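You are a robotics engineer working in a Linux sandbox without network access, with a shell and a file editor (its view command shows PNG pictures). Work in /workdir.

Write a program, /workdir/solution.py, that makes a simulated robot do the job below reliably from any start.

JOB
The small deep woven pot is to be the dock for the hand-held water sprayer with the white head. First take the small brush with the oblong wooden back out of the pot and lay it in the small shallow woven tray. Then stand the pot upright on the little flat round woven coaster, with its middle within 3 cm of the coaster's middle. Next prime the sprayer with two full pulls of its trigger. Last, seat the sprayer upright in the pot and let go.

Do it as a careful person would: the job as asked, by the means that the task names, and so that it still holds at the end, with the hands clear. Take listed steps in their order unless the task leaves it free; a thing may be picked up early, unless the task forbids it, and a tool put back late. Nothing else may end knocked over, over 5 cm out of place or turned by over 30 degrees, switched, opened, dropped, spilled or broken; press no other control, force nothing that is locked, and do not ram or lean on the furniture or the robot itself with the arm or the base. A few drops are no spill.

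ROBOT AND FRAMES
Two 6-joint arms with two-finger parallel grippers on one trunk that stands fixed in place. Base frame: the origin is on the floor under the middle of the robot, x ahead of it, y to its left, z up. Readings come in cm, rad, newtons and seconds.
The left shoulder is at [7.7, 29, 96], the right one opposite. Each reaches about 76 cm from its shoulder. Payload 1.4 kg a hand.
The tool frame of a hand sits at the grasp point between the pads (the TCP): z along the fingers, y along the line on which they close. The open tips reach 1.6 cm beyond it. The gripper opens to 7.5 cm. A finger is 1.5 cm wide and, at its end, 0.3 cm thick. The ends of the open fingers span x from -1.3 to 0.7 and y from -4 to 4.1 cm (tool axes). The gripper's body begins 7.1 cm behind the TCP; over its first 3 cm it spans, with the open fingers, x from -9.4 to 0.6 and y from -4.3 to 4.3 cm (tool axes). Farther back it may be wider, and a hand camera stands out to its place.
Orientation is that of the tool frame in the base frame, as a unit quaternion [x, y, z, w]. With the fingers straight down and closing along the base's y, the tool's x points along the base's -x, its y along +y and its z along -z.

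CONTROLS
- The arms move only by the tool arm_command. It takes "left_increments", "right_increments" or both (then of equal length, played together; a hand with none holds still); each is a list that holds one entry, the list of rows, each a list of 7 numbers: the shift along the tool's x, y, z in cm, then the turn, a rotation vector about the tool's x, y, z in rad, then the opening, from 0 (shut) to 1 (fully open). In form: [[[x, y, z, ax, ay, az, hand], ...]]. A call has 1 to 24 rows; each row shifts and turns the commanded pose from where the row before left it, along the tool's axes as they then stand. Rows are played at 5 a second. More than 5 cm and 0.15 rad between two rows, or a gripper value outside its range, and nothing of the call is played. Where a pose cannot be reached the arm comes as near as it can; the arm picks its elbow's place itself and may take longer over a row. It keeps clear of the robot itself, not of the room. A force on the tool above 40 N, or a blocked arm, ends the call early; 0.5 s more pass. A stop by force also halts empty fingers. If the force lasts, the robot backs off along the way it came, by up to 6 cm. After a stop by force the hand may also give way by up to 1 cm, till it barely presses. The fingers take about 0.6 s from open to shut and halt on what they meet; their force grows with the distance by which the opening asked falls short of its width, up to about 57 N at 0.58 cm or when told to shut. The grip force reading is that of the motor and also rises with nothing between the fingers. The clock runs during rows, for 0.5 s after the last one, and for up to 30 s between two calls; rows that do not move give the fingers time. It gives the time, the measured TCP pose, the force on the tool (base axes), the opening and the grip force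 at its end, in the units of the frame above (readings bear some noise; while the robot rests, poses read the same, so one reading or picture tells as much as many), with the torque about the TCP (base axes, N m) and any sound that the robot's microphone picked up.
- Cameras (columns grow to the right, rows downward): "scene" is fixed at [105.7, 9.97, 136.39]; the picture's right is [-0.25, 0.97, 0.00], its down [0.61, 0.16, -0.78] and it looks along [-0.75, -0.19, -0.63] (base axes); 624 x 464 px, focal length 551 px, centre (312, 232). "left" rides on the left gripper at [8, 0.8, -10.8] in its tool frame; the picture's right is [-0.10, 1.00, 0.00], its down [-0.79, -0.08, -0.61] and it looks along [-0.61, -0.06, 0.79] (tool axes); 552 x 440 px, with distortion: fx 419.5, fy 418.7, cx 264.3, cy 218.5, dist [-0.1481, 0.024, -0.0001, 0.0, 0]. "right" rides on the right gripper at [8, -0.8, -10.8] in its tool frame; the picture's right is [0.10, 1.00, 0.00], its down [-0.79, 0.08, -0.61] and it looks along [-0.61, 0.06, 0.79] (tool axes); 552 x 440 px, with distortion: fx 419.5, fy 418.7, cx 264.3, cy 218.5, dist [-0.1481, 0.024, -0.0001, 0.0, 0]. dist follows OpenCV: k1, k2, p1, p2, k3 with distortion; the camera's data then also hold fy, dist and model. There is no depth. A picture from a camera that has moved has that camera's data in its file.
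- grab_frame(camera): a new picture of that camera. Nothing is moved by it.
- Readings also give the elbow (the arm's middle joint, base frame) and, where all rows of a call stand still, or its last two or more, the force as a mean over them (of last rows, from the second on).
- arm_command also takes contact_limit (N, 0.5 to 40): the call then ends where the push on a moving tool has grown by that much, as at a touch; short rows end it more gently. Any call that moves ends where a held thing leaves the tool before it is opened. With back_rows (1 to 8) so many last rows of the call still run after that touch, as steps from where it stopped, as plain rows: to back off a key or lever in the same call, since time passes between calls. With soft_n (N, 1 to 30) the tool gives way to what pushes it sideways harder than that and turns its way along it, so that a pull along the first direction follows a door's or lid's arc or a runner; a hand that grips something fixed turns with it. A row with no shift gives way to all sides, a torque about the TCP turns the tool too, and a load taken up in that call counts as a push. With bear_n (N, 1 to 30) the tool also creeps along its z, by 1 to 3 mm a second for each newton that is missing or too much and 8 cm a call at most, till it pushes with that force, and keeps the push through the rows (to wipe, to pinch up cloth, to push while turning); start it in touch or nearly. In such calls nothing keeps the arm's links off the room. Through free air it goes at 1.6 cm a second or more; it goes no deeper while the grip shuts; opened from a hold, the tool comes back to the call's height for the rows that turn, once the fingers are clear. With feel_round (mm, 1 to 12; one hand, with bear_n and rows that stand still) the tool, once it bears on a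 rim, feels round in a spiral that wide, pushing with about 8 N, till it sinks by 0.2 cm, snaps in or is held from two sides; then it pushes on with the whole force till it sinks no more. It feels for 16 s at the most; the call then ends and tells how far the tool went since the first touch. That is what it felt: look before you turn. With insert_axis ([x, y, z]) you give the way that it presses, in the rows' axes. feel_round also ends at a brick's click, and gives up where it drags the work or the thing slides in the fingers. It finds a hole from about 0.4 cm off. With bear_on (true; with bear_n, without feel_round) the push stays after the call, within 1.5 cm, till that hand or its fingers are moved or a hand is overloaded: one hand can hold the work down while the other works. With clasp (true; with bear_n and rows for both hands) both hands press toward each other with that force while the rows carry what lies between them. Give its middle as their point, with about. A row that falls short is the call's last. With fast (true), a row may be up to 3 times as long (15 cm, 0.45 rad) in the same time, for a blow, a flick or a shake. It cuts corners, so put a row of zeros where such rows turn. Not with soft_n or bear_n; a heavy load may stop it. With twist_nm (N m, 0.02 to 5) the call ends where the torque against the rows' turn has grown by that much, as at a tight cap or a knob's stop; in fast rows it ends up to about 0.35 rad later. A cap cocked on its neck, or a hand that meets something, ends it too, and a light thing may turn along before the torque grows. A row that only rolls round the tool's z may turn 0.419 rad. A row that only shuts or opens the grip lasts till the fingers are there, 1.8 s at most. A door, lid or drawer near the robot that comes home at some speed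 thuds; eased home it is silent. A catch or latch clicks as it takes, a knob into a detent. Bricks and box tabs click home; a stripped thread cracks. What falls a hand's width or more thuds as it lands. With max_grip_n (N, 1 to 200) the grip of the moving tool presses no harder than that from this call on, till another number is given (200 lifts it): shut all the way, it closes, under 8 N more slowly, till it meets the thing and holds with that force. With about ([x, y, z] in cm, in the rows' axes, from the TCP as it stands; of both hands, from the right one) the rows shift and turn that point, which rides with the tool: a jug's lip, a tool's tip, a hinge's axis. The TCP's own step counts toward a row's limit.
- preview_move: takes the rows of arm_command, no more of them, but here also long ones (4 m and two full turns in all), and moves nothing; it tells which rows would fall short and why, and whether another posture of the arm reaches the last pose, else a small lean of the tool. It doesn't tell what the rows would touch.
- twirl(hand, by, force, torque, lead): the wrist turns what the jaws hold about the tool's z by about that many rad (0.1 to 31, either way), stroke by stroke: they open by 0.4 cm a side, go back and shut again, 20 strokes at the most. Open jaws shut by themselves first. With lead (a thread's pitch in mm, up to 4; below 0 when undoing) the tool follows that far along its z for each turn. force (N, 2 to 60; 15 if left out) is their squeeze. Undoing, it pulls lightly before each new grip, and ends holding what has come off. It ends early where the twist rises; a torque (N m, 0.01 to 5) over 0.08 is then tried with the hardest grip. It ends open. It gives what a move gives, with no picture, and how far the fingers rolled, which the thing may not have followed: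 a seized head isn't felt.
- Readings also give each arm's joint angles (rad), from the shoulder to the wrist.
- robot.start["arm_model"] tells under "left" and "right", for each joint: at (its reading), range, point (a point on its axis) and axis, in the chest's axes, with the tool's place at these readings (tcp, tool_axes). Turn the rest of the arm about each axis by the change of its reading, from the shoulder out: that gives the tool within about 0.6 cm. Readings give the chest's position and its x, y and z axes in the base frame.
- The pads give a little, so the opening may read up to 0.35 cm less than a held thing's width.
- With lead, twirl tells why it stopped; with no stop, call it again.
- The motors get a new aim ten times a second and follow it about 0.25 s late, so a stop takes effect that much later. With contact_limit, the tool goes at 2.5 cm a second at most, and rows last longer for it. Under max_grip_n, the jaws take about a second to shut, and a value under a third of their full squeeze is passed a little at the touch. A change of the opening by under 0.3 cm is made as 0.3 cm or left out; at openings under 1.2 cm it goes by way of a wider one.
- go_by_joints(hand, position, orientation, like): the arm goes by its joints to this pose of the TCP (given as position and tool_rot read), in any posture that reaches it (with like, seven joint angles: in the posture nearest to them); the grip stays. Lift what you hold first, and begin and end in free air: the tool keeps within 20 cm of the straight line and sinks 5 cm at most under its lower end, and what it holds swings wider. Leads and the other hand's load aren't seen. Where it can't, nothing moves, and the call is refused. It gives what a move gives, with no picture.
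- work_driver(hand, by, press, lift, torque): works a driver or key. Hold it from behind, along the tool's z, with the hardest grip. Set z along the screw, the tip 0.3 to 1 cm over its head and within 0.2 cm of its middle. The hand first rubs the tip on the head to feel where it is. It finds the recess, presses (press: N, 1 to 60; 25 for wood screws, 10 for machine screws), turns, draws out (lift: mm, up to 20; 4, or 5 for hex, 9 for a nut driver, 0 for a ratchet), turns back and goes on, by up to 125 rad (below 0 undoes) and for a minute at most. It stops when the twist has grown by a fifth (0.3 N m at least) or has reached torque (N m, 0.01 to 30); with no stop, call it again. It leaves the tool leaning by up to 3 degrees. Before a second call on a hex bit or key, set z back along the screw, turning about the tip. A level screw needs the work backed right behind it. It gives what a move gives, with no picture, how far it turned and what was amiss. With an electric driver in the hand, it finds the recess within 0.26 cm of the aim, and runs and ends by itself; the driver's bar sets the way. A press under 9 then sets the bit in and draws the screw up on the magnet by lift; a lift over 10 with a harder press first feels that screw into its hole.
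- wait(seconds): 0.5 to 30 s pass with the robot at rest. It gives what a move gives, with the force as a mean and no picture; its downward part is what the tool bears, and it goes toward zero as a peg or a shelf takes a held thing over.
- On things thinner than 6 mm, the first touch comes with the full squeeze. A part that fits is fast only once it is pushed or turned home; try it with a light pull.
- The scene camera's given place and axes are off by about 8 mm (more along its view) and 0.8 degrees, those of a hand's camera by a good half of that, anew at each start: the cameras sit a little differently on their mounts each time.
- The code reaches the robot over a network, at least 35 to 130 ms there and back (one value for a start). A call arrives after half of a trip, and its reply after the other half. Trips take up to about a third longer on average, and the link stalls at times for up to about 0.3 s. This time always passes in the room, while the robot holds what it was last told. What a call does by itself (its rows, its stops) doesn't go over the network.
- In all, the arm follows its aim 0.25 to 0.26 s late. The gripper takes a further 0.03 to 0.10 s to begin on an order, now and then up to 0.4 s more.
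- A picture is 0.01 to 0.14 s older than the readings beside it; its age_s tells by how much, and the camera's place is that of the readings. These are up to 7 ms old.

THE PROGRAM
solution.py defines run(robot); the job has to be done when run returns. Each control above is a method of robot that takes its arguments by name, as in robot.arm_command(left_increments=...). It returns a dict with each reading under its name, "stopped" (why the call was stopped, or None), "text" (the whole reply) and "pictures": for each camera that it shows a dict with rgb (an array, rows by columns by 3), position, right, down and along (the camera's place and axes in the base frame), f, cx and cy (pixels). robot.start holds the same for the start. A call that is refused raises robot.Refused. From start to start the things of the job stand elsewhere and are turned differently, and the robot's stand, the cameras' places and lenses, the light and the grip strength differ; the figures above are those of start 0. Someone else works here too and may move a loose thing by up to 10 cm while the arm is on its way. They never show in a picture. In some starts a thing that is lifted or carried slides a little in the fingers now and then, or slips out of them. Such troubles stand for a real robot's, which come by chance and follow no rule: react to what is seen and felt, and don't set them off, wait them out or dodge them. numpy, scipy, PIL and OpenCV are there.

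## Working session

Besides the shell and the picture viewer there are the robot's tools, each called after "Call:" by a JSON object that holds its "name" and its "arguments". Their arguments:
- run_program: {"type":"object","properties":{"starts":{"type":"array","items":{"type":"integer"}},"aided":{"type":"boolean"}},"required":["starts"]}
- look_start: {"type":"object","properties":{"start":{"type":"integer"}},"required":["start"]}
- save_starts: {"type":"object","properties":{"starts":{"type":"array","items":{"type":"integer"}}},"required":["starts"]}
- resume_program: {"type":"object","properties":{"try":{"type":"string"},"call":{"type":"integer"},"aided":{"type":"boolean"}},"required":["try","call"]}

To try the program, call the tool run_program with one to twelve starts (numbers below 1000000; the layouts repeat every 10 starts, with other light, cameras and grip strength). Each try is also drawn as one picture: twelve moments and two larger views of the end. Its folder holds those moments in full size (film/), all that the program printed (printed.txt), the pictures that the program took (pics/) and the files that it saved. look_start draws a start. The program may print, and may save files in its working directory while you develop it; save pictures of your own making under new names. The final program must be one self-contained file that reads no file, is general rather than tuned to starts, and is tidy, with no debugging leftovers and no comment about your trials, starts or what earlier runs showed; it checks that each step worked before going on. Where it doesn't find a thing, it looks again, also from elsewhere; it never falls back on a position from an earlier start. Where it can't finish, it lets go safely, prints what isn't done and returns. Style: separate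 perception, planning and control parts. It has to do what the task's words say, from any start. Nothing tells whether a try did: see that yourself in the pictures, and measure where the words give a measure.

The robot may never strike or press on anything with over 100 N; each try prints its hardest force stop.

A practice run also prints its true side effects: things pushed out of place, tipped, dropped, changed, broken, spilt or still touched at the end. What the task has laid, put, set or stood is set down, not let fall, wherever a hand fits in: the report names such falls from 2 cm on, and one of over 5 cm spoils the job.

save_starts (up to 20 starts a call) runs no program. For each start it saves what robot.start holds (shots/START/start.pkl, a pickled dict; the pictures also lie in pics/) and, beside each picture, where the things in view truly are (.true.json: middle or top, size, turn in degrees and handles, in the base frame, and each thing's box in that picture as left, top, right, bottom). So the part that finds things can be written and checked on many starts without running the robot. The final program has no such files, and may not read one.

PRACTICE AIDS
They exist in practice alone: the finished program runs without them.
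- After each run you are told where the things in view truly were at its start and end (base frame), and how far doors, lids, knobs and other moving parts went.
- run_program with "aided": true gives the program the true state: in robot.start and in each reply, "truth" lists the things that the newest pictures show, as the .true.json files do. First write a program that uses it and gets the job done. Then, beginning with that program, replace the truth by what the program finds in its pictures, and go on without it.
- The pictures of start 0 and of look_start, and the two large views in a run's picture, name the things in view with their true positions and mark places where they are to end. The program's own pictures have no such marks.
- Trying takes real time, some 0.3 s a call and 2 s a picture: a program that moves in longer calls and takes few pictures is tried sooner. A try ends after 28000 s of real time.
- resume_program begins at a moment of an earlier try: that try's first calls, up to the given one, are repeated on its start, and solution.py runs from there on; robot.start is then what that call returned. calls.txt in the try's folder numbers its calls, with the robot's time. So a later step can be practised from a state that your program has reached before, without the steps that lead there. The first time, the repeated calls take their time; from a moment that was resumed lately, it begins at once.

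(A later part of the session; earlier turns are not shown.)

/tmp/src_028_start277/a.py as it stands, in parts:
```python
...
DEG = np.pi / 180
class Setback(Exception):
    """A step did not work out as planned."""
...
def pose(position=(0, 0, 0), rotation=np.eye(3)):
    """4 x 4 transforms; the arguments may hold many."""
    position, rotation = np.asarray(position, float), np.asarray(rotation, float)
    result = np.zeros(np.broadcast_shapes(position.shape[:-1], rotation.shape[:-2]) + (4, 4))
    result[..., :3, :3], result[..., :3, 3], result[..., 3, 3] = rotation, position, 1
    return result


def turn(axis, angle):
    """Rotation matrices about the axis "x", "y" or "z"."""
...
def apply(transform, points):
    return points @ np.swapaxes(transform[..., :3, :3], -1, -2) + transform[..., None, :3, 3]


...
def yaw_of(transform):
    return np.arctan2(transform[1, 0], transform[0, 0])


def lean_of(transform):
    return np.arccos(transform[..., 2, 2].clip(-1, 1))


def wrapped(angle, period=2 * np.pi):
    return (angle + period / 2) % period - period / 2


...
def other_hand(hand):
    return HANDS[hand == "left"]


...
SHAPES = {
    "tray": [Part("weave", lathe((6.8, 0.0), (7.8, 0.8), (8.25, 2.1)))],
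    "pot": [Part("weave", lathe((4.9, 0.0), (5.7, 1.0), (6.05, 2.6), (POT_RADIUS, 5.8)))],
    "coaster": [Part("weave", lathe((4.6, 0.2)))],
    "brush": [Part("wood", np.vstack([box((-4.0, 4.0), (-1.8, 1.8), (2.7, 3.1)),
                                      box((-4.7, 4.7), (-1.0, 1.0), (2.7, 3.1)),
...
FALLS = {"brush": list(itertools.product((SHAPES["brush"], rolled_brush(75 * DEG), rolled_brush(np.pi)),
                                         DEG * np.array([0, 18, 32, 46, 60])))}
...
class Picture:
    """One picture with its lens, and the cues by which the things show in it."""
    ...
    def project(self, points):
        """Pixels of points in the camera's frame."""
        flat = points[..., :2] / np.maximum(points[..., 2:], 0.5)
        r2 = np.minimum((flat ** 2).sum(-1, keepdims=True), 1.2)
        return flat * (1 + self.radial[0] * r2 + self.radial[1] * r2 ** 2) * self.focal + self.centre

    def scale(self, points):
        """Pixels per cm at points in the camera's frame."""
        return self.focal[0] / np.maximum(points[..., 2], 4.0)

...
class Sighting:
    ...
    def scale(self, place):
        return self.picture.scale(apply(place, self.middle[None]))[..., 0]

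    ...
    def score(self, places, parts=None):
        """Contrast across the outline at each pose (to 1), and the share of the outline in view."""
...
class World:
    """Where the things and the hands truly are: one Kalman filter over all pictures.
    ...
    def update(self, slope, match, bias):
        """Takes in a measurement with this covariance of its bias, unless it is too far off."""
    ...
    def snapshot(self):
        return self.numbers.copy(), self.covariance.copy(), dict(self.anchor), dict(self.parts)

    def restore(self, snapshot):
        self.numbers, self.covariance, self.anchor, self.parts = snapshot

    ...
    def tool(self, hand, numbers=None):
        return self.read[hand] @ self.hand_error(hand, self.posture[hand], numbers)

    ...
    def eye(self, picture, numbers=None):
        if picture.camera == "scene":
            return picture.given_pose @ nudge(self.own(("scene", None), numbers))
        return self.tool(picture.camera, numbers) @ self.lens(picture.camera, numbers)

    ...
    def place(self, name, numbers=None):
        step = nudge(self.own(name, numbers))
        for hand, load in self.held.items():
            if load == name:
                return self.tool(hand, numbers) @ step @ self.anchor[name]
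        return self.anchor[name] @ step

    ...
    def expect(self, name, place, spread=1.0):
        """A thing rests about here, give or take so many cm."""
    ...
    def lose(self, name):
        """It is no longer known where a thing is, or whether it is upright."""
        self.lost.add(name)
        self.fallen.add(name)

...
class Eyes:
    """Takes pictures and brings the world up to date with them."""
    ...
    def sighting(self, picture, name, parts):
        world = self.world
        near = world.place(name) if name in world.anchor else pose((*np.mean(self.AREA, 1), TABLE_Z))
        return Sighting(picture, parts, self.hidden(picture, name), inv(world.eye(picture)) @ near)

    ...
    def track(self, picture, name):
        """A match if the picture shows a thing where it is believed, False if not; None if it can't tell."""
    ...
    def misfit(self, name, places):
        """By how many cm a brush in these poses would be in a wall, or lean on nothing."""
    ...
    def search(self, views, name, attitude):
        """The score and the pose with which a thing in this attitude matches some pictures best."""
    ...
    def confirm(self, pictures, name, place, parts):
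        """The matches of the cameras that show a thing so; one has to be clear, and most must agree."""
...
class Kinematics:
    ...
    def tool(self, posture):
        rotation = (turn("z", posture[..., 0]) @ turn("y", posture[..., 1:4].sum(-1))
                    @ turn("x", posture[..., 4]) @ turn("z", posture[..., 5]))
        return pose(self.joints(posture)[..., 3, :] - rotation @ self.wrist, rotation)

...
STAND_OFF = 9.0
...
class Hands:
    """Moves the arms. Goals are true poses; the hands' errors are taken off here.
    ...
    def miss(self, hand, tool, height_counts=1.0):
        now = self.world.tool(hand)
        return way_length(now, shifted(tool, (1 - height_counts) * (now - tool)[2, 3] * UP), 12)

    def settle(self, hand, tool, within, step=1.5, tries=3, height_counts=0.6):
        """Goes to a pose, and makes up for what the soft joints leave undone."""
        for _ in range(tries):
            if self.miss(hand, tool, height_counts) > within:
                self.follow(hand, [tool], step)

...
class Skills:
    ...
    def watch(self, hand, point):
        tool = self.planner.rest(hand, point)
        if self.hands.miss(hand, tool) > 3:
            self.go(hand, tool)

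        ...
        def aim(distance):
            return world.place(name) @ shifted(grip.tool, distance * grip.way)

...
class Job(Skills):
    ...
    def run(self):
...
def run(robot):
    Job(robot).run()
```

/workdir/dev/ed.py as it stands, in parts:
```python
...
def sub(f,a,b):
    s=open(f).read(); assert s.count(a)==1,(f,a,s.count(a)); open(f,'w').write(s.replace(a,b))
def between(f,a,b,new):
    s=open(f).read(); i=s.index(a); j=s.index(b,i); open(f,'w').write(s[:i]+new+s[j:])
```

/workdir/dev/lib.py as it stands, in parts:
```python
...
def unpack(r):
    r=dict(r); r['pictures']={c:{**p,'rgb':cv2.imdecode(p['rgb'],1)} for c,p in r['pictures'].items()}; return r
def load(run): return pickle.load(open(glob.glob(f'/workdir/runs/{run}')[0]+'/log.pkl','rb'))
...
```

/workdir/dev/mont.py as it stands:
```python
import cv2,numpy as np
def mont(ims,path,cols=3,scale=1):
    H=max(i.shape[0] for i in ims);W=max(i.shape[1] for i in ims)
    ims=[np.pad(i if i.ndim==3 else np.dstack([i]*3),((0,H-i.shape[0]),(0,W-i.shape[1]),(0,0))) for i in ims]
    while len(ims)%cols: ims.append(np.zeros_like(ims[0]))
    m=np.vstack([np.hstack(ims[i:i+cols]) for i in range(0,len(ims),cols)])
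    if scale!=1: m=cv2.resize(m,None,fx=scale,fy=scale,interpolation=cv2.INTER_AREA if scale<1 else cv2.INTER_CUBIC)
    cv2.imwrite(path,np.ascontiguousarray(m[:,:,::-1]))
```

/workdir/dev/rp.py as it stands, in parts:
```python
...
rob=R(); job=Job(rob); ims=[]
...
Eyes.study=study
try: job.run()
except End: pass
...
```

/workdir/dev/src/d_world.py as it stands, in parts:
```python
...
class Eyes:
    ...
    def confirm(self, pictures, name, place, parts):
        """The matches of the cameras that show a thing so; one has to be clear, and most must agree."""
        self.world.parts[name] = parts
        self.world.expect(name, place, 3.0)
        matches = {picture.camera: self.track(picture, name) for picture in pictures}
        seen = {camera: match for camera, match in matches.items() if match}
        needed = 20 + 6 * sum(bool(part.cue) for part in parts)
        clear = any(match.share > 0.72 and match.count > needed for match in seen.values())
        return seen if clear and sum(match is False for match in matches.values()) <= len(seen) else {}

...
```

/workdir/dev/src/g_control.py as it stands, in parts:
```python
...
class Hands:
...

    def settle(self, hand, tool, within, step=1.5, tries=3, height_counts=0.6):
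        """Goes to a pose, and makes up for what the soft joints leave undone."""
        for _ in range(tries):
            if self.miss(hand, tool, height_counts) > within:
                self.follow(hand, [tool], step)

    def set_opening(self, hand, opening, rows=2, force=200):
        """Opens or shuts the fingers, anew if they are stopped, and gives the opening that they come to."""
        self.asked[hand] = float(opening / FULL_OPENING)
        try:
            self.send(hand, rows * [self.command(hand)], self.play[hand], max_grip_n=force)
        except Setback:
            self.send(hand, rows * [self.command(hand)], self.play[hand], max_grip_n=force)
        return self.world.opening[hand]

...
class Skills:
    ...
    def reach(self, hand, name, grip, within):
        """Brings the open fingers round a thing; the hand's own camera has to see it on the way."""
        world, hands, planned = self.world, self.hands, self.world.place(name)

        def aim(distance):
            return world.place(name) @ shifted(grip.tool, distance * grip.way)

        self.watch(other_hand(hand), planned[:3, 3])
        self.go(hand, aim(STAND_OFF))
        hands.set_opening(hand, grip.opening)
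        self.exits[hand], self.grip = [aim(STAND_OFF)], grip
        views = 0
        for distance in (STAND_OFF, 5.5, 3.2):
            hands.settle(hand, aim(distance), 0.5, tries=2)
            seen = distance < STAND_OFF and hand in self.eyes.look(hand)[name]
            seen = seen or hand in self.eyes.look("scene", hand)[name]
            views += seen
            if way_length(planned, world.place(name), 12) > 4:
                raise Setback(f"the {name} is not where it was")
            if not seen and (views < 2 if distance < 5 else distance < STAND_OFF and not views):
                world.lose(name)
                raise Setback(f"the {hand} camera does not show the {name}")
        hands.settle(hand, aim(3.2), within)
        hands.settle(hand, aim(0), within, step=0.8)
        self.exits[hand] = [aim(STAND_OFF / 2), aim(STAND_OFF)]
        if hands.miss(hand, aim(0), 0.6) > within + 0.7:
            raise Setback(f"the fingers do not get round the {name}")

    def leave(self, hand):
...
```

```bash
cd /workdir/dev; cat fb.py; echo ------; cat fs.py; echo; ls /tmp/state_* 2>/dev/null; nproc
```

```text
"""brush attitude search on recorded pictures: fb.py RUN:call,call[:call,call] ... (replays the run's own code up to there, searches with the present code)"""
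import sys,os,subprocess,pickle
from lib import *
ims=[]
KIND=list(dict((id(q),q) for q,_ in FALLS['brush']).values())
def kind(p): return 'usb?'[([q is p for q in KIND]+[True]).index(True)]
s0,c0=Eyes.search,Eyes.confirm; O=[]
def search(self,v,n,a): r=s0(self,v,n,a); O.append([r[0],round(lean_of(a)/DEG)]); return r
def confirm(self,p,n,pl,parts): r=c0(self,p,n,pl,parts); O[-1]+=[kind(parts),''.join(sorted(c[0] for c in r)),np.linalg.norm(apply(pl,np.array([[0,0,1.7]]))[0,:2]-tb['centre'][:2])]; return r
Eyes.search,Eyes.confirm=search,confirm
for a in sys.argv[1:]:
  run_,*groups=a.split(':'); f=f'/tmp/state_{run_}.pkl'; L=load(run_)
  groups=[[int(x) for x in g.split(',')] for g in groups]
  if not os.path.exists(f): subprocess.run(['python','rp.py',run_,'-s','-r','0,100'],stdout=subprocess.DEVNULL)
  S=pickle.load(open(f,'rb'))
  for g in groups:
    tb=[t for i in range(g[-1]) for t in L[i][2].get('truth') or [] if t['name']=='small bristle brush' and 'centre' in t][-1]
    w=World(unpack(L[0][2])); st,T=S[min(i for i in S if i>=g[-1])]; w.__dict__.update({k:v for k,v in st.items()}); w.parts=dict(SHAPES)
    pics=[Picture(c,p) for i in g for c,p in unpack(L[i][2])['pictures'].items()]; O.clear()
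    w.expect('brush',pose(np.array(tb['centre'])+(2,2,0))); w.lose('brush'); e=Eyes(None,w); t0=time.time()
    seen=e.study(pics)['brush']; pl=w.place('brush'); O[:]=O[-len(FALLS['brush']):]
    print(run_[4:],g[0],' '.join(f'{s:.2f}:{k}{l}[{c}]{d:.1f}' for s,l,k,c,d in sorted(O,key=lambda o:-o[0]-.3*len(o[3])-9*bool(o[3]))[:4]),'| got' if seen else '| NONE',kind(w.parts['brush']),np.round(apply(pl,np.array([[0,0,1.7]]))[0]-tb['centre'],1),f"yaw {wrapped(yaw_of(pl)-tb['yaw']*DEG,np.pi)/DEG:.0f} lean {lean_of(pl)/DEG:.0f} true tilt {tb['tilt']} {time.time()-t0:.1f}s")
    for p in pics:
        E=inv(w.eye(p)); c=p.project(apply(E@pl,np.array([[0,0,2.]])))[0]; s=float(p.scale((E@pl)[:3,3])); im=p.rgb.astype(np.uint8)
        M=np.array([[12/s,0,100-c[0]*12/s],[0,12/s,80-c[1]*12/s]])
        a=cv2.warpAffine(im,M,(200,160),flags=cv2.INTER_CUBIC)
        h=cv2.convexHull(np.round(p.project(apply(E@pl,w.parts['brush'][0].points))@M[:,:2].T+M[:,2]).astype(np.int32))
        cv2.polylines(a,[h],True,(0,255,0) if p.camera in seen else (255,0,0),1)
        cv2.putText(a,f'{run_[9:]} {g[0]} {p.camera[0]}',(3,14),0,.5,(255,255,0),1); ims.append(a)
mont(ims,'../view/a.png',6)
------
from lib import *
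from scipy.optimize import minimize
run_='011_start125'; S=pickle.load(open(f'/tmp/state_{run_}.pkl','rb')); L=load(run_); V=[]
for i in (25,30,31,34,39,40,46,47):
    w=World(unpack(L[0][2])); st,T=S[min(j for j in S if j>=i)]; w.__dict__.update(st); w.parts=dict(SHAPES); e=Eyes(None,w)
    w.anchor['brush']=w.place('pot'); w.numbers[w.slot['brush']]=0
    p=[Picture(c,p) for c,p in unpack(L[i][2])['pictures'].items()][0]
    e.study([p]) if 0 else e.track(p,'pot')
    off=(w.place('pot')-T['pot'])[:3,3]*(1,1,0)
    V.append((p,inv(w.eye(p))@pose(off),e.hidden(p,'brush'),i))
def parts(x):
    bot,ch,l0,w0=x[6:10]
    return [Part('wood',np.vstack([box((-l0,l0),(-1.8,1.8),(bot,3.4-ch)),box((-4.7,4.7),(-w0,w0),(bot,3.4-ch)),box((-4.2,4.2),(-1.4,1.4),(3.4,))]))]
def place(x): return pose(np.array([47.1,16,74.1])+x[:3],turn('z',-80*DEG+x[3]/5)@turn('y',x[4]/5)@turn('x',sg*78*DEG+x[5]/5))@pose(-1.7*UP)
def f(x):
    P=parts(x); t=0
    for p,E,h,i in V:
        s=Sighting(p,P,h,E@place(x)); a=np.zeros(p.rgb.shape[:2],np.uint8); k=4
        hull=cv2.convexHull(np.round(p.project(apply(E@place(x),P[0].points))*16).astype(np.int32)); cv2.fillConvexPoly(a,hull,255,cv2.LINE_AA,4); a=a/255.
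        t+=((2*s.cue-1)*a*s.seen).sum()/float(s.scale(E@place(x)))**2
    return -t+.3*(x[:6]**2).sum()
for sg in (1,-1):
    r=minimize(f,np.r_[np.zeros(6),2.0,.3,4.0,1.0],method='Powell',options=dict(maxfev=900,xtol=.02)); print(sg,round(r.fun,1),r.x)
    if sg==1 or r.fun<best[0]: best=(r.fun,sg,r.x)
_,sg,x=best; ims=[]
for p,E,h,i in V:
    pl=place(x); c=p.project(apply(E@pl,np.array([[0,0,2.]])))[0]; s=float(p.scale((E@pl)[:3,3])); M=np.array([[25/s,0,190-c[0]*25/s],[0,25/s,150-c[1]*25/s]])
    a=cv2.warpAffine(p.rgb.astype(np.uint8),M,(380,300),flags=cv2.INTER_CUBIC)
    for q in (parts(x)[0].points,SHAPES['brush'][1].points): cv2.polylines(a,[cv2.convexHull(np.round(p.project(apply(E@pl,q))@M[:,:2].T+M[:,2]).astype(np.int32))],True,(0,255,0),1)
    ims.append(a)
mont(ims,'../view/a.png',4)

/tmp/state_010_start114.pkl
/tmp/state_011_start125.pkl
/tmp/state_012_start131.pkl
/tmp/state_012_start132.pkl
/tmp/state_012_start133.pkl
/tmp/state_012_start134.pkl
/tmp/state_012_start135.pkl
/tmp/state_012_start136.pkl
/tmp/state_012_start137.pkl
/tmp/state_012_start138.pkl
/tmp/state_012_start139.pkl
/tmp/state_012_start140.pkl
/tmp/state_013_start135.pkl
/tmp/state_013_start136.pkl
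/tmp/state_014_start144.pkl
2
```

```bash
cd /workdir/dev; python - <<'E' 2>&1 | tail
import pickle,glob,os
runs="011_start123 011_start125 012_start131 012_start132 012_start133 012_start134 012_start135 012_start136 012_start137 012_start138 012_start139 012_start140 013_start135 013_start136 013_start140 014_start141 014_start144 016_start152 016_start161 020_start188 028_start263 028_start277".split()
out=[]
for r in runs:
    L=pickle.load(open(f'/workdir/runs/{r}/log.pkl','rb'))
    for i in range(14,60):
        if [L[j][1].get('camera') for j in (i,i+1,i+2)]==['scene','left','right']:
            out.append(f'{r}:{i},{i+1},{i+2}'); break
open('cases.txt','w').write(' '.join(out)); print(*out)
E
time python fb.py $(cat cases.txt) 2>&1 | tail -30
```

```text
011_start123:24,25,26 011_start125:25,26,27 012_start131:30,31,32 012_start132:27,28,29 012_start133:27,28,29 012_start134:26,27,28 012_start135:25,26,27 012_start136:28,29,30 012_start137:26,27,28 012_start138:26,27,28 012_start139:27,28,29 012_start140:30,31,32 013_start135:24,25,26 013_start136:26,27,28 013_start140:33,34,35 014_start141:27,28,29 014_start144:26,27,28 016_start152:26,27,28 016_start161:30,31,32 020_start188:26,27,28 028_start263:23,24,25 028_start277:23,24,25
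start123 24 1.60:u0[lrs]0.5 1.53:u18[lrs]0.3 1.21:s32[lrs]0.8 1.34:s18[ls]0.4 | got u [-0.3  0.2 -0. ] yaw 0 lean 0 true tilt 0 5.7s
start125 25 0.69:s32[s]1.3 0.58:b60[s]2.8 0.48:u46[s]3.0 0.76:s18[]0.6 | got b [0.7 2.6 2.8] yaw 81 lean 66 true tilt 78 6.0s
start131 30 1.96:u18[lrs]1.1 1.68:u32[lrs]1.3 1.65:b18[lrs]0.2 1.65:b32[lrs]0.3 | got b [0.7 0.  0.8] yaw 1 lean 21 true tilt 16 5.6s
start132 27 1.24:u46[lr]0.7 1.22:u60[lr]0.7 0.99:b60[lr]3.2 0.98:u32[lr]2.0 | got u [-0.7  0.2 -0.2] yaw 1 lean 42 true tilt 38 5.6s
start133 27 1.88:s0[rs]0.4 1.70:s18[rs]0.7 1.35:s60[rs]2.1 1.32:s32[rs]0.6 | got s [-0.7  0.  -0.1] yaw -0 lean 0 true tilt 90 5.2s
start134 26 0.41:u0[]25.6 0.41:u18[]26.2 0.40:s0[]26.7 0.39:b18[]27.8 | NONE u [  4.6 -29.2 -81.2] yaw -2 lean 162 true tilt 0 5.4s
start135 25 1.68:u0[lrs]0.2 1.59:u18[lrs]0.4 1.31:u32[lrs]0.5 1.34:s0[ls]1.2 | got u [ 0.3 -0.2 -0. ] yaw 1 lean 0 true tilt 0 5.9s
start136 28 1.97:s0[rs]0.7 1.84:s18[rs]0.4 1.46:s32[rs]1.3 1.24:s46[rs]0.1 | got s [-0.3 -0.  -0.1] yaw -0 lean 0 true tilt 90 5.6s
start137 26 1.36:s0[rs]0.5 1.25:s18[rs]0.3 0.96:s32[rs]0.5 0.82:u60[s]3.0 | got s [-0.1  0.3 -0.1] yaw -1 lean 0 true tilt 90 5.4s
start138 26 1.80:s0[lr]0.2 1.57:s18[lr]1.7 1.22:u0[]0.7 0.89:b0[]1.1 | got s [-0.2 -0.1 -0.1] yaw 0 lean 0 true tilt 90 5.7s
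start139 27 2.17:u0[rs]0.4 1.86:b18[rs]0.1 1.70:s18[ls]0.4 1.25:b0[rs]0.2 | got u [0.1 0.2 0. ] yaw -1 lean 0 true tilt 0 5.7s
start140 30 1.77:u0[rs]0.8 1.60:u18[rs]0.7 1.36:b18[rs]0.5 1.27:u32[rs]0.5 | got u [ 0.4  0.2 -0. ] yaw 1 lean 0 true tilt 0 5.6s
start135 24 1.56:s0[ls]0.5 1.44:s18[ls]0.5 1.30:s32[ls]0.3 0.93:b46[s]2.4 | got s [ 0.7  0.2 -0.1] yaw 1 lean 0 true tilt 90 5.6s
start136 26 1.05:b0[rs]0.3 0.93:b18[rs]0.2 0.84:u60[]8.4 0.82:b32[]4.3 | got b [-0.1 -0.3  0. ] yaw -1 lean 0 true tilt 180 5.9s
start140 33 1.66:u0[rs]0.5 1.46:u18[rs]0.6 1.29:b18[rs]0.3 1.24:u32[rs]0.3 | got u [ 0.3  0.3 -0. ] yaw 1 lean 0 true tilt 0 5.7s
start141 27 1.67:u0[lrs]0.6 1.62:u18[lrs]0.7 1.25:u32[lrs]0.3 1.43:b18[ls]1.3 | got u [ 0.3 -0.4 -0. ] yaw 1 lean 0 true tilt 0 6.1s
start144 26 1.55:s0[rs]0.5 1.55:u0[rs]0.9 1.03:u32[lr]5.4 0.55:b32[s]3.2 | got s [ 0.  -0.2  0. ] yaw -1 lean 0 true tilt 77 5.6s
start152 26 1.61:u0[lrs]1.1 1.60:u18[lrs]1.2 1.45:s18[lrs]0.4 1.36:s32[lrs]0.5 | got u [-0.9  0.4 -0. ] yaw 1 lean 0 true tilt 0 5.5s
start161 30 1.31:u0[lr]0.4 1.26:u18[lr]0.2 1.19:u32[lr]0.2 1.08:b46[lr]1.5 | got u [ 0.3 -0.5 -0. ] yaw -0 lean 0 true tilt 0 5.5s
start188 26 1.76:u0[lrs]0.6 1.75:u18[lrs]0.5 1.57:s18[ls]0.4 1.25:u32[lrs]0.9 | got u [-0.2  0.  -0. ] yaw 1 lean 0 true tilt 0 6.0s
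start263 23 1.53:s0[rs]0.9 1.07:b60[lr]1.5 0.89:u32[lr]2.2 0.85:b18[r]1.0 | got s [-0.8  0.9 -0.1] yaw -0 lean 0 true tilt 90 5.7s
start277 23 1.45:s46[rs]2.7 1.43:s32[rs]2.7 1.39:s60[rs]2.8 1.21:u60[rs]3.2 | got s [-2.2  1.7  2. ] yaw -24 lean 40 true tilt 90 6.2s
real	4m29.695s
user	4m19.569s
sys	0m14.399s
```

```bash
cd /workdir/dev; cat > fb2.py <<'E'
import sys
from lib import *
run_,g=sys.argv[1].split(':'); g=[int(x) for x in g.split(',')]; L=load(run_); S=pickle.load(open(f'/tmp/state_{run_}.pkl','rb'))
tb=[t for i in range(g[-1]) for t in L[i][2].get('truth') or [] if t['name']=='small bristle brush' and 'centre' in t][-1]
w=World(unpack(L[0][2])); st,T=S[min(i for i in S if i>=g[-1])]; w.__dict__.update(st); w.parts=dict(SHAPES)
pics=[Picture(c,p) for i in g for c,p in unpack(L[i][2])['pictures'].items()]
w.expect('brush',pose(np.array(tb['centre'])+(2,2,0))); w.lose('brush'); e=Eyes(None,w)
for p in pics:
    for n in ('tray','pot','coaster'): e.track(p,n)
print(tb, (w.place('pot')-T['pot'])[:3,3], T['pot'][:3,3])
ims=[]
for k,(parts,lean) in enumerate(FALLS['brush']):
    if k not in map(int,sys.argv[2].split(',')): continue
    views=[(e.sighting(p,'brush',parts),inv(w.eye(p))) for p in pics]
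    sc,pl=e.search(views,'brush',turn('y',lean))
    print(k,round(sc,2),[np.round(list(s.score(t@pl)),2) for s,t in views],e.misfit('brush',pl[None]),apply(pl,np.array([[0,0,1.7]]))[0]-tb['centre'],yaw_of(pl)/DEG)
    for p,(s,E) in zip(pics,views):
      if p.camera=='left': continue
      for im in (p.rgb.astype(np.uint8),np.dstack([s.cue*255,s.cue*s.seen*255,s.cue*s.seen*255+60*(1-s.seen)]).clip(0,255).astype(np.uint8)):
        c=p.project(apply(E,np.array([tb['centre']])))[0]; sc_=float(p.scale((E@pl)[:3,3]))
        M=np.array([[20/sc_,0,150-c[0]*20/sc_],[0,20/sc_,130-c[1]*20/sc_]]); a=cv2.warpAffine(im,M,(300,260),flags=cv2.INTER_CUBIC)
        h=cv2.convexHull(np.round(p.project(apply(E@pl,parts[0].points))@M[:,:2].T+M[:,2]).astype(np.int32)); cv2.polylines(a,[h],True,(0,255,0),1); ims.append(a)
mont(ims,'../view/a.png',4)
E
python fb2.py 028_start277:23,24,25 5,6,8 2>&1 | tail
```

```text
{'name': 'small bristle brush', 'centre': [51.0, -2.9, 74.2], 'size': [9.5, 3.6, 3.4], 'yaw': -100.0, 'tilt': 90, 'foot_top_z': [72.4, 76.0]} [-0.42 -0.17 -0.  ] [52.  -3.1 72. ]
5 1.3 [array([0.52, 0.59]), array([0.16, 0.16]), array([0.63, 0.67])] [0.04] [-1.23  0.52 -0.12] 83.99308130034392
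6 1.28 [array([0.71, 0.74]), array([0. , 0.2]), array([0.71, 0.75])] [0.15] [-1.95  1.09  1.53] 68.7031343111163
8 1.45 [array([0.76, 0.99]), array([0.  , 0.25]), array([0.79, 0.91])] [0.] [-2.18  1.56  2.21] 55.5910626486476
```

View /workdir/view/a.png

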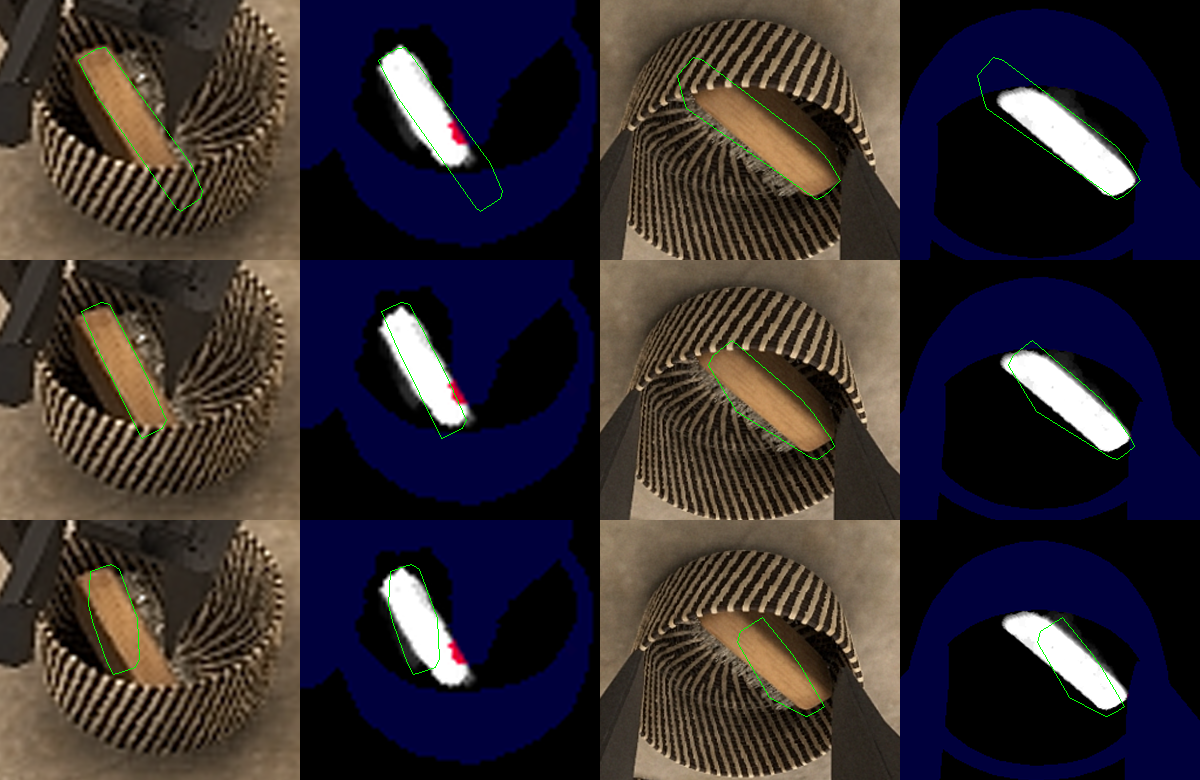

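```bash
cd /workdir/dev; cat > fb3.py <<'E'
"""all hypotheses with their features, saved for offline comparison"""
import sys
from lib import *
KIND=list(dict((id(q),q) for q,_ in FALLS['brush']).values())
def kind(p): return 'usb?'[([q is p for q in KIND]+[True]).index(True)]
def explained(s,place):
    cover=s.picture.cover([apply(place,p.points) for p in s.parts]); cue=s.cue*s.seen
    n,lab=cv2.connectedComponents((cue>.5).astype(np.uint8)); ids=np.unique(lab[(cover>0)&(lab>0)]); patch=np.isin(lab,ids)
    return (patch&(cover>0)).sum(),patch.sum(),(cover*s.seen).sum()
R={}
for a in sys.argv[2:]:
    run_,g=a.split(':'); g=[int(x) for x in g.split(',')]; L=load(run_); S=pickle.load(open(f'/tmp/state_{run_}.pkl','rb'))
    tb=[t for i in range(g[-1]) for t in L[i][2].get('truth') or [] if t['name']=='small bristle brush' and 'centre' in t][-1]
    w=World(unpack(L[0][2])); st,T=S[min(i for i in S if i>=g[-1])]; w.__dict__.update(st); w.parts=dict(SHAPES)
    pics=[Picture(c,p) for i in g for c,p in unpack(L[i][2])['pictures'].items()]
    w.expect('brush',pose(np.array(tb['centre'])+(2,2,0))); w.lose('brush'); e=Eyes(None,w)
    for p in pics:
        for n in ('tray','pot','coaster'): e.track(p,n)
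    R[a]=[]
    for parts,lean in FALLS['brush']:
        views=[(e.sighting(p,'brush',parts),inv(w.eye(p))) for p in pics]
        sc,pl=e.search(views,'brush',turn('y',lean)); b=w.snapshot(); seen=e.confirm(pics,'brush',pl,parts); pl=w.place('brush')
        if seen: R[a].append(dict(kind=kind(parts),lean=round(lean/DEG),score=sc,shares={c:m.share for c,m in seen.items()},ex={p.camera:explained(s,inv(w.eye(p))@pl) for p,(s,_) in zip(pics,views)},err=apply(pl,np.array([[0,0,1.7]]))[0]-tb['centre']-(w.place('pot')-T['pot'])[:3,3],yaw=wrapped(yaw_of(pl)-tb['yaw']*DEG,np.pi)/DEG,got=lean_of(pl)/DEG,tilt=tb['tilt']))
        w.restore(b)
pickle.dump(R,open(sys.argv[1],'wb'))
E
C=($(cat cases.txt)); python fb3.py /tmp/h1.pkl ${C[@]:0:11} 2>&1 | tail -3 & python fb3.py /tmp/h2.pkl ${C[@]:11} 2>&1 | tail -3; wait
cat > fb4.py <<'E'
import pickle,numpy as np,sys
R={**pickle.load(open('/tmp/h1.pkl','rb')),**pickle.load(open('/tmp/h2.pkl','rb'))}
def old(h): return h['score']+sum(s-.55 for s in h['shares'].values())
def ex(h): return np.mean([h['ex'][c][0]/max(1,h['ex'][c][1]) for c in h['shares']])
def iou(h): return np.mean([h['ex'][c][0]/max(1,h['ex'][c][1]+h['ex'][c][2]-h['ex'][c][0]) for c in h['shares']])
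def bad(h): return np.linalg.norm(h['err'])>1.3 or abs(h['yaw'])>10
F={'old':old,'old*ex':lambda h:old(h)*ex(h),'old*ex2':lambda h:old(h)*ex(h)**2,'old*iou':lambda h:old(h)*iou(h),'o*ex2*prior':lambda h:old(h)*ex(h)**2*(1-h['lean']/400)}
print(' '*14,*[f'{k:>24}' for k in F])
for a,H in R.items():
    if not H: continue
    o=[]
    for f in F.values():
        b=max(H,key=f); g=max([f(h) for h in H if not bad(h)],default=0); w=max([f(h) for h in H if bad(h)],default=0)
        o.append(f"{b['kind']}{b['lean']:<2} {np.linalg.norm(b['err']):.1f} {g:.2f}/{w:.2f}{'!' if bad(b) else ' '}")
    print(a[:3],a[9:12],f"t{H[0]['tilt']:<4}",*[f'{x:>24}' for x in o])
E
python fb4.py
```

```text
                                    old                   old*ex                  old*ex2                  old*iou              o*ex2*prior
011 123 t0          u0  0.1 2.90/2.03        u0  0.1 2.81/1.87        u0  0.1 2.71/1.73        u0  0.1 2.66/1.68        u0  0.1 2.71/1.59 
011 125 t78         s32 2.4 0.00/1.11!       s32 2.4 0.00/1.00!       u46 4.2 0.00/0.91!       s32 2.4 0.00/0.77!       s32 2.4 0.00/0.83!
012 131 t16         b18 0.8 2.79/0.00        b32 0.9 2.34/0.00        b32 0.9 1.96/0.00        u32 0.4 2.08/0.00        b18 0.8 1.84/0.00 
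012 132 t38         u60 0.4 2.07/1.55        u60 0.4 1.91/1.41        u60 0.4 1.77/1.27        u60 0.4 1.71/1.08        u60 0.4 1.50/1.08 
012 133 t90         s0  0.1 2.76/1.98        s0  0.1 2.51/1.70        s0  0.1 2.27/1.46        s0  0.1 2.44/1.42        s0  0.1 2.27/1.24 
012 135 t0          u0  0.2 3.00/2.09        u0  0.2 2.96/2.01        u0  0.2 2.92/1.94        u0  0.2 2.55/1.64        u0  0.2 2.92/1.71 
012 136 t90         s0  0.6 2.87/1.76        s0  0.6 2.79/1.14        s0  0.6 2.72/0.76        s0  0.6 2.48/1.06        s0  0.6 2.72/0.67 
012 137 t90         s0  0.4 2.26/1.15        s0  0.4 2.16/1.15        s0  0.4 2.06/1.14        s0  0.4 1.87/0.96        s0  0.4 2.06/0.99 
012 138 t90         s0  0.2 2.69/1.92        s0  0.2 2.62/1.73        s0  0.2 2.56/1.56        s0  0.2 2.09/1.32        s0  0.2 2.56/1.49 
012 139 t0          u0  0.2 3.02/1.92        u0  0.2 2.72/1.65        u0  0.2 2.46/1.41        u0  0.2 2.69/1.46        u0  0.2 2.46/1.30 
012 140 t0          u0  0.3 2.50/1.63        u0  0.3 2.36/1.54        u0  0.3 2.22/1.46        u0  0.3 2.17/1.51        u0  0.3 2.22/1.34 
013 135 t90         s0  0.6 2.22/1.21        s32 0.7 2.09/0.69        s32 0.7 2.09/0.39        s0  0.6 1.51/0.61        s0  0.6 1.96/0.35 
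013 136 t180        b0  0.6 1.75/0.00        b0  0.6 1.75/0.00        b0  0.6 1.74/0.00        b0  0.6 0.79/0.00        b0  0.6 1.74/0.00 
013 140 t0          u0  0.4 2.28/1.58        u0  0.4 2.19/1.48        u0  0.4 2.10/1.38        u0  0.4 2.09/1.39        u0  0.4 2.10/1.27 
014 141 t0          u0  0.3 3.00/2.25        u0  0.3 2.89/2.16        u0  0.3 2.79/2.07        u0  0.3 2.69/1.93        u0  0.3 2.79/1.98 
014 144 t77         s0  0.2 2.42/2.16        s0  0.2 2.32/1.96        s0  0.2 2.24/1.77        s0  0.2 1.91/1.55        s0  0.2 2.24/1.77 
016 152 t0          u18 0.1 2.87/2.59        u0  0.1 2.81/2.44        u0  0.1 2.75/2.29        u0  0.1 2.58/2.22        u0  0.1 2.75/2.11 
016 161 t0          u0  0.1 2.20/1.68        u0  0.1 2.19/1.59        u0  0.1 2.17/1.50        u0  0.1 2.12/1.36        u0  0.1 2.17/1.32 
020 188 t0          u18 0.2 3.06/2.38        u18 0.2 2.91/2.27        u18 0.2 2.76/2.17        u18 0.2 2.64/2.09        u0  0.2 2.68/2.07 
028 263 t90         s0  0.8 2.28/1.66        s0  0.8 2.25/1.54        s0  0.8 2.23/1.43        s0  0.8 1.67/1.09        s0  0.8 2.23/1.27 
028 277 t90         s46 3.5 0.00/2.06!       u46 2.9 0.00/1.64!       u46 2.9 0.00/1.45!       u46 2.9 0.00/1.36!       u46 2.9 0.00/1.29!
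```

```bash
cd /workdir/dev; cp -r src src_bak_028; cat ed.py; head -c 1500 ev.py; echo; ls ../shots | wc -l; cat > ms.py <<'E'
"""misses after each settle try, from replays: ms.py RUN"""
import sys
src=open('rp.py').read().replace("try: job.run()","""
_fo=Hands.follow
def follow(self,hand,tools,step,per_call=18):
    st=[f.function for f in inspect.stack(0)[1:3]]; b=self.miss(hand,tools[-1],.6); r=_fo(self,hand,tools,step,per_call)
    if st==['settle','reach']:
        f=inspect.stack(0)[2].frame; print('MISS',run_,rob.i,f.f_locals['name'],'last' if step==.8 else f.f_locals['distance'],f'{b:.2f}',f'{self.miss(hand,tools[-1],.6):.2f}',r)
    return r
Hands.follow=follow
try: job.run()""")
exec(src)
E
(ls ../runs | grep -E '^(022|023|024|028)' | xargs -P2 -I{} sh -c 'python ms.py {} 2>&1 | grep MISS > /tmp/miss_{}.txt') ; cat /tmp/miss_*.txt | wc -l
```

```text
P='src/f_plan.py'; G='src/g_control.py'; D='src/d_world.py'; A='src/a_base.py'; B='src/b_picture.py'
def sub(f,a,b):
    s=open(f).read(); assert s.count(a)==1,(f,a,s.count(a)); open(f,'w').write(s.replace(a,b))
def between(f,a,b,new):
    s=open(f).read(); i=s.index(a); j=s.index(b,i); open(f,'w').write(s[:i]+new+s[j:])
import pickle,numpy as np,cv2
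from mont import *
def weave(rgb,ppc):
    g=np.log(cv2.GaussianBlur(rgb.astype(np.float32).mean(2),(0,0),max(.5,.04*ppc))+8)
    k=max(5,int(.8*ppc)|1); K=cv2.getStructuringElement(cv2.MORPH_ELLIPSE,(k,k))
    return cv2.morphologyEx(g,cv2.MORPH_CLOSE,K)-cv2.morphologyEx(g,cv2.MORPH_OPEN,K)
if __name__=='__main__':
    ims=[]
    for s,c,ppc in [(21,'scene',5),(44,'scene',5),(57,'scene',5),(11,'scene',5),(1,'left',12),(44,'right',12)]:
        d=pickle.load(open(f'../shots/{s}/start.pkl','rb')); rgb=d['pictures'][c]['rgb']
        e=weave(rgb,ppc); f=np.log(cv2.GaussianBlur(rgb.astype(np.float32),(0,0),.8)+8)
        rb=f[...,0]-f[...,2]
        o=[rgb,np.clip(e*255,0,255).astype(np.uint8),cv2.applyColorMap(np.clip(rb*110+128,0,255).astype(np.uint8),cv2.COLORMAP_TURBO)[:,:,::-1]]
        y0=170 if c=='scene' else 0
        ims+=[x[y0:y0+290] for x in o]
    mont(ims,'../view/a.png',3)

60
315
```

```bash
cd /workdir/dev; wc -l /tmp/miss_*.txt | awk '{printf "%s:%s ", substr($2,11,12),$1}'; echo; python ms.py 024_start240 2>&1 | tail -5
```

```text
022_start204:14 022_start205:12 022_start208:14 022_start209:15 022_start210:12 022_start211:12 022_start212:12 022_start213:13 022_start216:12 022_start217:15 022_start226:12 022_start227:12 023_start230:0 023_start231:0 023_start232:0 023_start233:0 023_start234:0 023_start235:0 023_start236:0 023_start237:0 023_start238:0 023_start239:0 024_start240:0 024_start241:0 024_start242:0 024_start243:0 024_start244:0 024_start245:0 024_start246:0 024_start247:0 024_start248:0 024_start249:0 024_start256:0 024_start257:0 028_start207:13 028_start213:13 028_start217:14 028_start247:13 028_start263:24 028_start266:12 028_start267:13 028_start276:14 028_start277:30 028_start287:14 :315 
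  File "<string>", line 11, in <module>
  File "/workdir/dev/lib.py", line 25, in load
    def load(run): return pickle.load(open(glob.glob(f'/workdir/runs/{run}')[0]+'/log.pkl','rb'))
                                      ~~~~^^^^^^^^^^^^^^^^^^^^^^^^^^^^^^^^^^^^^^^^^^^^^^^^^^^^^^
FileNotFoundError: [Errno 2] No such file or directory: '/workdir/runs/024_start240/log.pkl'
```

```bash
cd /workdir/dev; (ls ../runs | grep -E '^(020|021)' | xargs -P2 -I{} sh -c 'python ms.py {} 2>&1 | grep MISS > /tmp/miss_{}.txt'); cat /tmp/miss_*.txt | python -c "
import sys,collections,numpy as np
D=collections.defaultdict(list)
for l in sys.stdin:
    _,run,i,name,st,b,a,r=l.split(); D[name,st].append((float(a),float(b),run[:3]+run[9:],i,r))
for k in sorted(D):
    v=sorted(D[k],reverse=True); a=np.array([x[0] for x in v]); print(k,len(v),np.round(np.percentile(a,[50,90]),2),[(x[0],x[1],x[2],x[3]) for x in v[:4]])
"
```

```text
('brush', '3.2') 56 [0.16 0.32] [(0.6, 1.82, '021198', '10'), (0.4, 1.78, '020187', '12'), (0.4, 1.56, '028277', '32'), (0.4, 1.49, '021207', '11')]
('brush', '5.5') 56 [0.31 0.47] [(0.95, 2.38, '020187', '9'), (0.71, 2.59, '020188', '8'), (0.58, 2.81, '020189', '10'), (0.58, 2.64, '021206', '9')]
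('brush', '9.0') 2 [0.4  0.48] [(0.5, 0.55, '020189', '6'), (0.29, 0.5, '020189', '7')]
('brush', 'last') 65 [0.25 0.6 ] [(2.12, 2.26, '028277', '35'), (1.95, 2.12, '028277', '36'), (1.76, 1.95, '028277', '37'), (1.38, 2.34, '028277', '51')]
('pot', '3.2') 67 [0.16 0.27] [(0.4, 2.22, '020194', '43'), (0.38, 1.67, '022213', '45'), (0.36, 2.04, '021197', '46'), (0.33, 2.07, '021186', '47')]
('pot', '5.5') 63 [0.18 0.34] [(0.48, 2.39, '028207', '46'), (0.43, 2.87, '022210', '42'), (0.41, 3.29, '028263', '68'), (0.37, 3.96, '028267', '45')]
('pot', '9.0') 2 [0.23 0.25] [(0.25, 0.56, '028263', '65'), (0.21, 0.51, '021203', '42')]
('pot', 'last') 63 [0.12 0.27] [(0.33, 2.63, '020186', '49'), (0.33, 2.11, '020186', '467'), (0.29, 2.58, '028277', '140'), (0.28, 2.04, '020186', '341')]
('sprayer', '3.2') 112 [0.12 0.25] [(0.66, 0.74, '028287', '104'), (0.54, 0.63, '022217', '112'), (0.48, 0.54, '022217', '113'), (0.41, 0.46, '021186', '108')]
('sprayer', '5.5') 97 [0.15 0.28] [(0.47, 4.83, '020188', '108'), (0.42, 4.24, '021195', '79'), (0.37, 4.58, '020187', '79'), (0.36, 4.3, '022205', '79')]
('sprayer', '9.0') 2 [0.1  0.11] [(0.11, 0.59, '021196', '79'), (0.08, 0.53, '028277', '172')]
('sprayer', 'last') 99 [0.12 0.21] [(0.47, 3.29, '028217', '112'), (0.37, 3.28, '022204', '82'), (0.28, 3.15, '028287', '106'), (0.25, 3.35, '020192', '105')]
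```

```bash
cd /workdir/dev; cat /tmp/miss_*.txt | awk '$7>0.55' | sort -k2,2 -k3,3n
```

```text
MISS 020_start187 9 brush 5.5 2.38 0.95 True
MISS 020_start188 8 brush 5.5 2.59 0.71 True
MISS 020_start189 10 brush 5.5 2.81 0.58 True
MISS 021_start198 10 brush 3.2 1.82 0.60 True
MISS 021_start202 14 brush last 0.52 0.65 True
MISS 021_start206 9 brush 5.5 2.64 0.58 True
MISS 022_start208 13 brush last 0.41 0.71 True
MISS 028_start277 35 brush last 2.26 2.12 True
MISS 028_start277 36 brush last 2.12 1.95 True
MISS 028_start277 37 brush last 1.95 1.76 True
MISS 028_start277 51 brush last 2.34 1.38 True
MISS 028_start277 52 brush last 1.38 1.06 True
MISS 028_start287 104 sprayer 3.2 0.74 0.66 True
```

```bash
cd /workdir/dev; python - <<'E'
from ed import *
between(G,'    def settle(self','    def set_opening','''    def settle(self, hand, tool, within, step=1.5, tries=3, height_counts=0.6, at_most=np.inf):
        """Goes to a pose, and makes up for what the soft joints leave undone.

        A hand that stays farther off than at_most has met something: it takes its push back and tells False.
        """
        asked = np.eye(4)
        for _ in range(tries):
            if self.miss(hand, tool, height_counts) > within:
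                asked = asked @ inv(self.world.tool(hand)) @ tool
                self.follow(hand, [tool], step)
                if self.miss(hand, tool, height_counts) > at_most:
                    self.follow(hand, [self.world.tool(hand) @ inv(asked)], step)
                    return False
        return True

''')
sub(G,'''        self.watch(other_hand(hand), planned[:3, 3])
''','''        def close_in(distance, within, **how):
            if not hands.settle(hand, aim(distance), within, at_most=within + (1.0 if distance else 0.7), **how):
                world.lose(name)
                raise Setback(f"the fingers do not get round the {name}")

        self.watch(other_hand(hand), planned[:3, 3])
''')
sub(G,"            hands.settle(hand, aim(distance), 0.5, tries=2)\n","            close_in(distance, 0.5, tries=2)\n")
sub(G,'''        hands.settle(hand, aim(3.2), within)
        hands.settle(hand, aim(0), within, step=0.8)
        self.exits[hand] = [aim(STAND_OFF / 2), aim(STAND_OFF)]
        if hands.miss(hand, aim(0), 0.6) > within + 0.7:
            raise Setback(f"the fingers do not get round the {name}")
''','''        close_in(3.2, within)
        close_in(0, within, step=0.8)
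        self.exits[hand] = [aim(STAND_OFF / 2), aim(STAND_OFF)]
''')
sub(D,'''; one has to be clear, and most must agree."""''','''; enough of it has to be clear, and most must agree."""''')
sub(D,'''        needed = 20 + 6 * sum(bool(part.cue) for part in parts)
        clear = any(match.share > 0.72 and match.count > needed for match in seen.values())
''','''        needed = 10 + 6 * sum(bool(part.cue) for part in parts)
        clear = sum(match.count - 10 for match in seen.values() if match.share > 0.72) > needed
''')
E
C=($(cat cases.txt)); python fb3.py /tmp/h1.pkl ${C[@]:0:11} 2>&1 | tail -3 & python fb3.py /tmp/h2.pkl ${C[@]:11} 2>&1 | tail -3; wait; python fb4.py
```

```text
                                    old                   old*ex                  old*ex2                  old*iou              o*ex2*prior
011 123 t0          u0  0.1 2.90/2.03        u0  0.1 2.81/1.87        u0  0.1 2.71/1.73        u0  0.1 2.66/1.68        u0  0.1 2.71/1.60 
011 125 t78         s32 2.4 0.00/1.11!       s32 2.4 0.00/1.00!       u46 4.2 0.00/0.91!       s32 2.4 0.00/0.77!       s32 2.4 0.00/0.83!
012 131 t16         b18 0.8 2.79/0.00        b32 0.9 2.34/0.00        b32 0.9 1.96/0.00        u32 0.4 2.08/0.00        b18 0.8 1.84/0.00 
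012 132 t38         u60 0.4 2.07/1.55        u60 0.4 1.91/1.41        u60 0.4 1.77/1.27        u60 0.4 1.71/1.08        u60 0.4 1.50/1.08 
012 133 t90         s0  0.1 2.76/2.08        s0  0.1 2.51/1.90        s0  0.1 2.27/1.74        s0  0.1 2.44/1.42        s0  0.1 2.27/1.60 
012 135 t0          u0  0.2 3.00/2.15        u0  0.2 2.96/2.01        u0  0.2 2.92/1.94        u0  0.2 2.55/1.71        u0  0.2 2.92/1.73 
012 136 t90         s0  0.6 2.87/1.76        s0  0.6 2.79/1.14        s0  0.6 2.72/0.76        s0  0.6 2.48/1.06        s0  0.6 2.72/0.67 
012 137 t90         s0  0.4 2.26/1.15        s0  0.4 2.16/1.15        s0  0.4 2.06/1.14        s0  0.4 1.87/0.96        s0  0.4 2.06/0.99 
012 138 t90         s0  0.2 2.69/1.92        s0  0.2 2.62/1.73        s0  0.2 2.56/1.56        s0  0.2 2.09/1.32        s0  0.2 2.56/1.49 
012 139 t0          u0  0.2 3.02/1.92        u0  0.2 2.72/1.65        u0  0.2 2.46/1.41        u0  0.2 2.69/1.46        u0  0.2 2.46/1.30 
012 140 t0          u0  0.3 2.50/1.63        u0  0.3 2.36/1.54        u0  0.3 2.22/1.46        u0  0.3 2.17/1.51        u0  0.3 2.22/1.34 
013 135 t90         s0  0.6 2.22/1.21        s32 0.7 2.09/0.69        s32 0.7 2.09/0.39        s0  0.6 1.51/0.61        s0  0.6 1.96/0.35 
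013 136 t180        b0  0.6 1.75/0.00        b0  0.6 1.75/0.00        b0  0.6 1.74/0.00        b0  0.6 0.79/0.00        b0  0.6 1.74/0.00 
013 140 t0          u0  0.4 2.28/1.58        u0  0.4 2.19/1.48        u0  0.4 2.10/1.38        u0  0.4 2.09/1.39        u0  0.4 2.10/1.27 
014 141 t0          u0  0.3 3.00/2.25        u0  0.3 2.89/2.16        u0  0.3 2.79/2.07        u0  0.3 2.69/1.93        u0  0.3 2.79/1.98 
014 144 t77         s0  0.2 2.42/2.16        s0  0.2 2.32/1.96        s0  0.2 2.24/1.77        s0  0.2 1.91/1.55        s0  0.2 2.24/1.77 
016 152 t0          u18 0.1 2.87/2.59        u0  0.1 2.81/2.44        u0  0.1 2.75/2.29        u0  0.1 2.58/2.22        u0  0.1 2.75/2.11 
016 161 t0          u0  0.1 2.20/1.68        u0  0.1 2.19/1.59        u0  0.1 2.17/1.50        u0  0.1 2.12/1.36        u0  0.1 2.17/1.32 
020 188 t0          u18 0.2 3.06/2.38        u18 0.2 2.91/2.27        u18 0.2 2.76/2.17        u18 0.2 2.64/2.09        u0  0.2 2.68/2.07 
028 263 t90         s0  0.8 2.28/1.66        s0  0.8 2.25/1.54        s0  0.8 2.23/1.43        s0  0.8 1.67/1.09        s0  0.8 2.23/1.27 
028 277 t90         s46 3.5 2.04/2.06!       s0  1.2 1.96/1.83        s0  1.2 1.89/1.65        s0  1.2 1.69/1.55        s0  1.2 1.89/1.58 
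```

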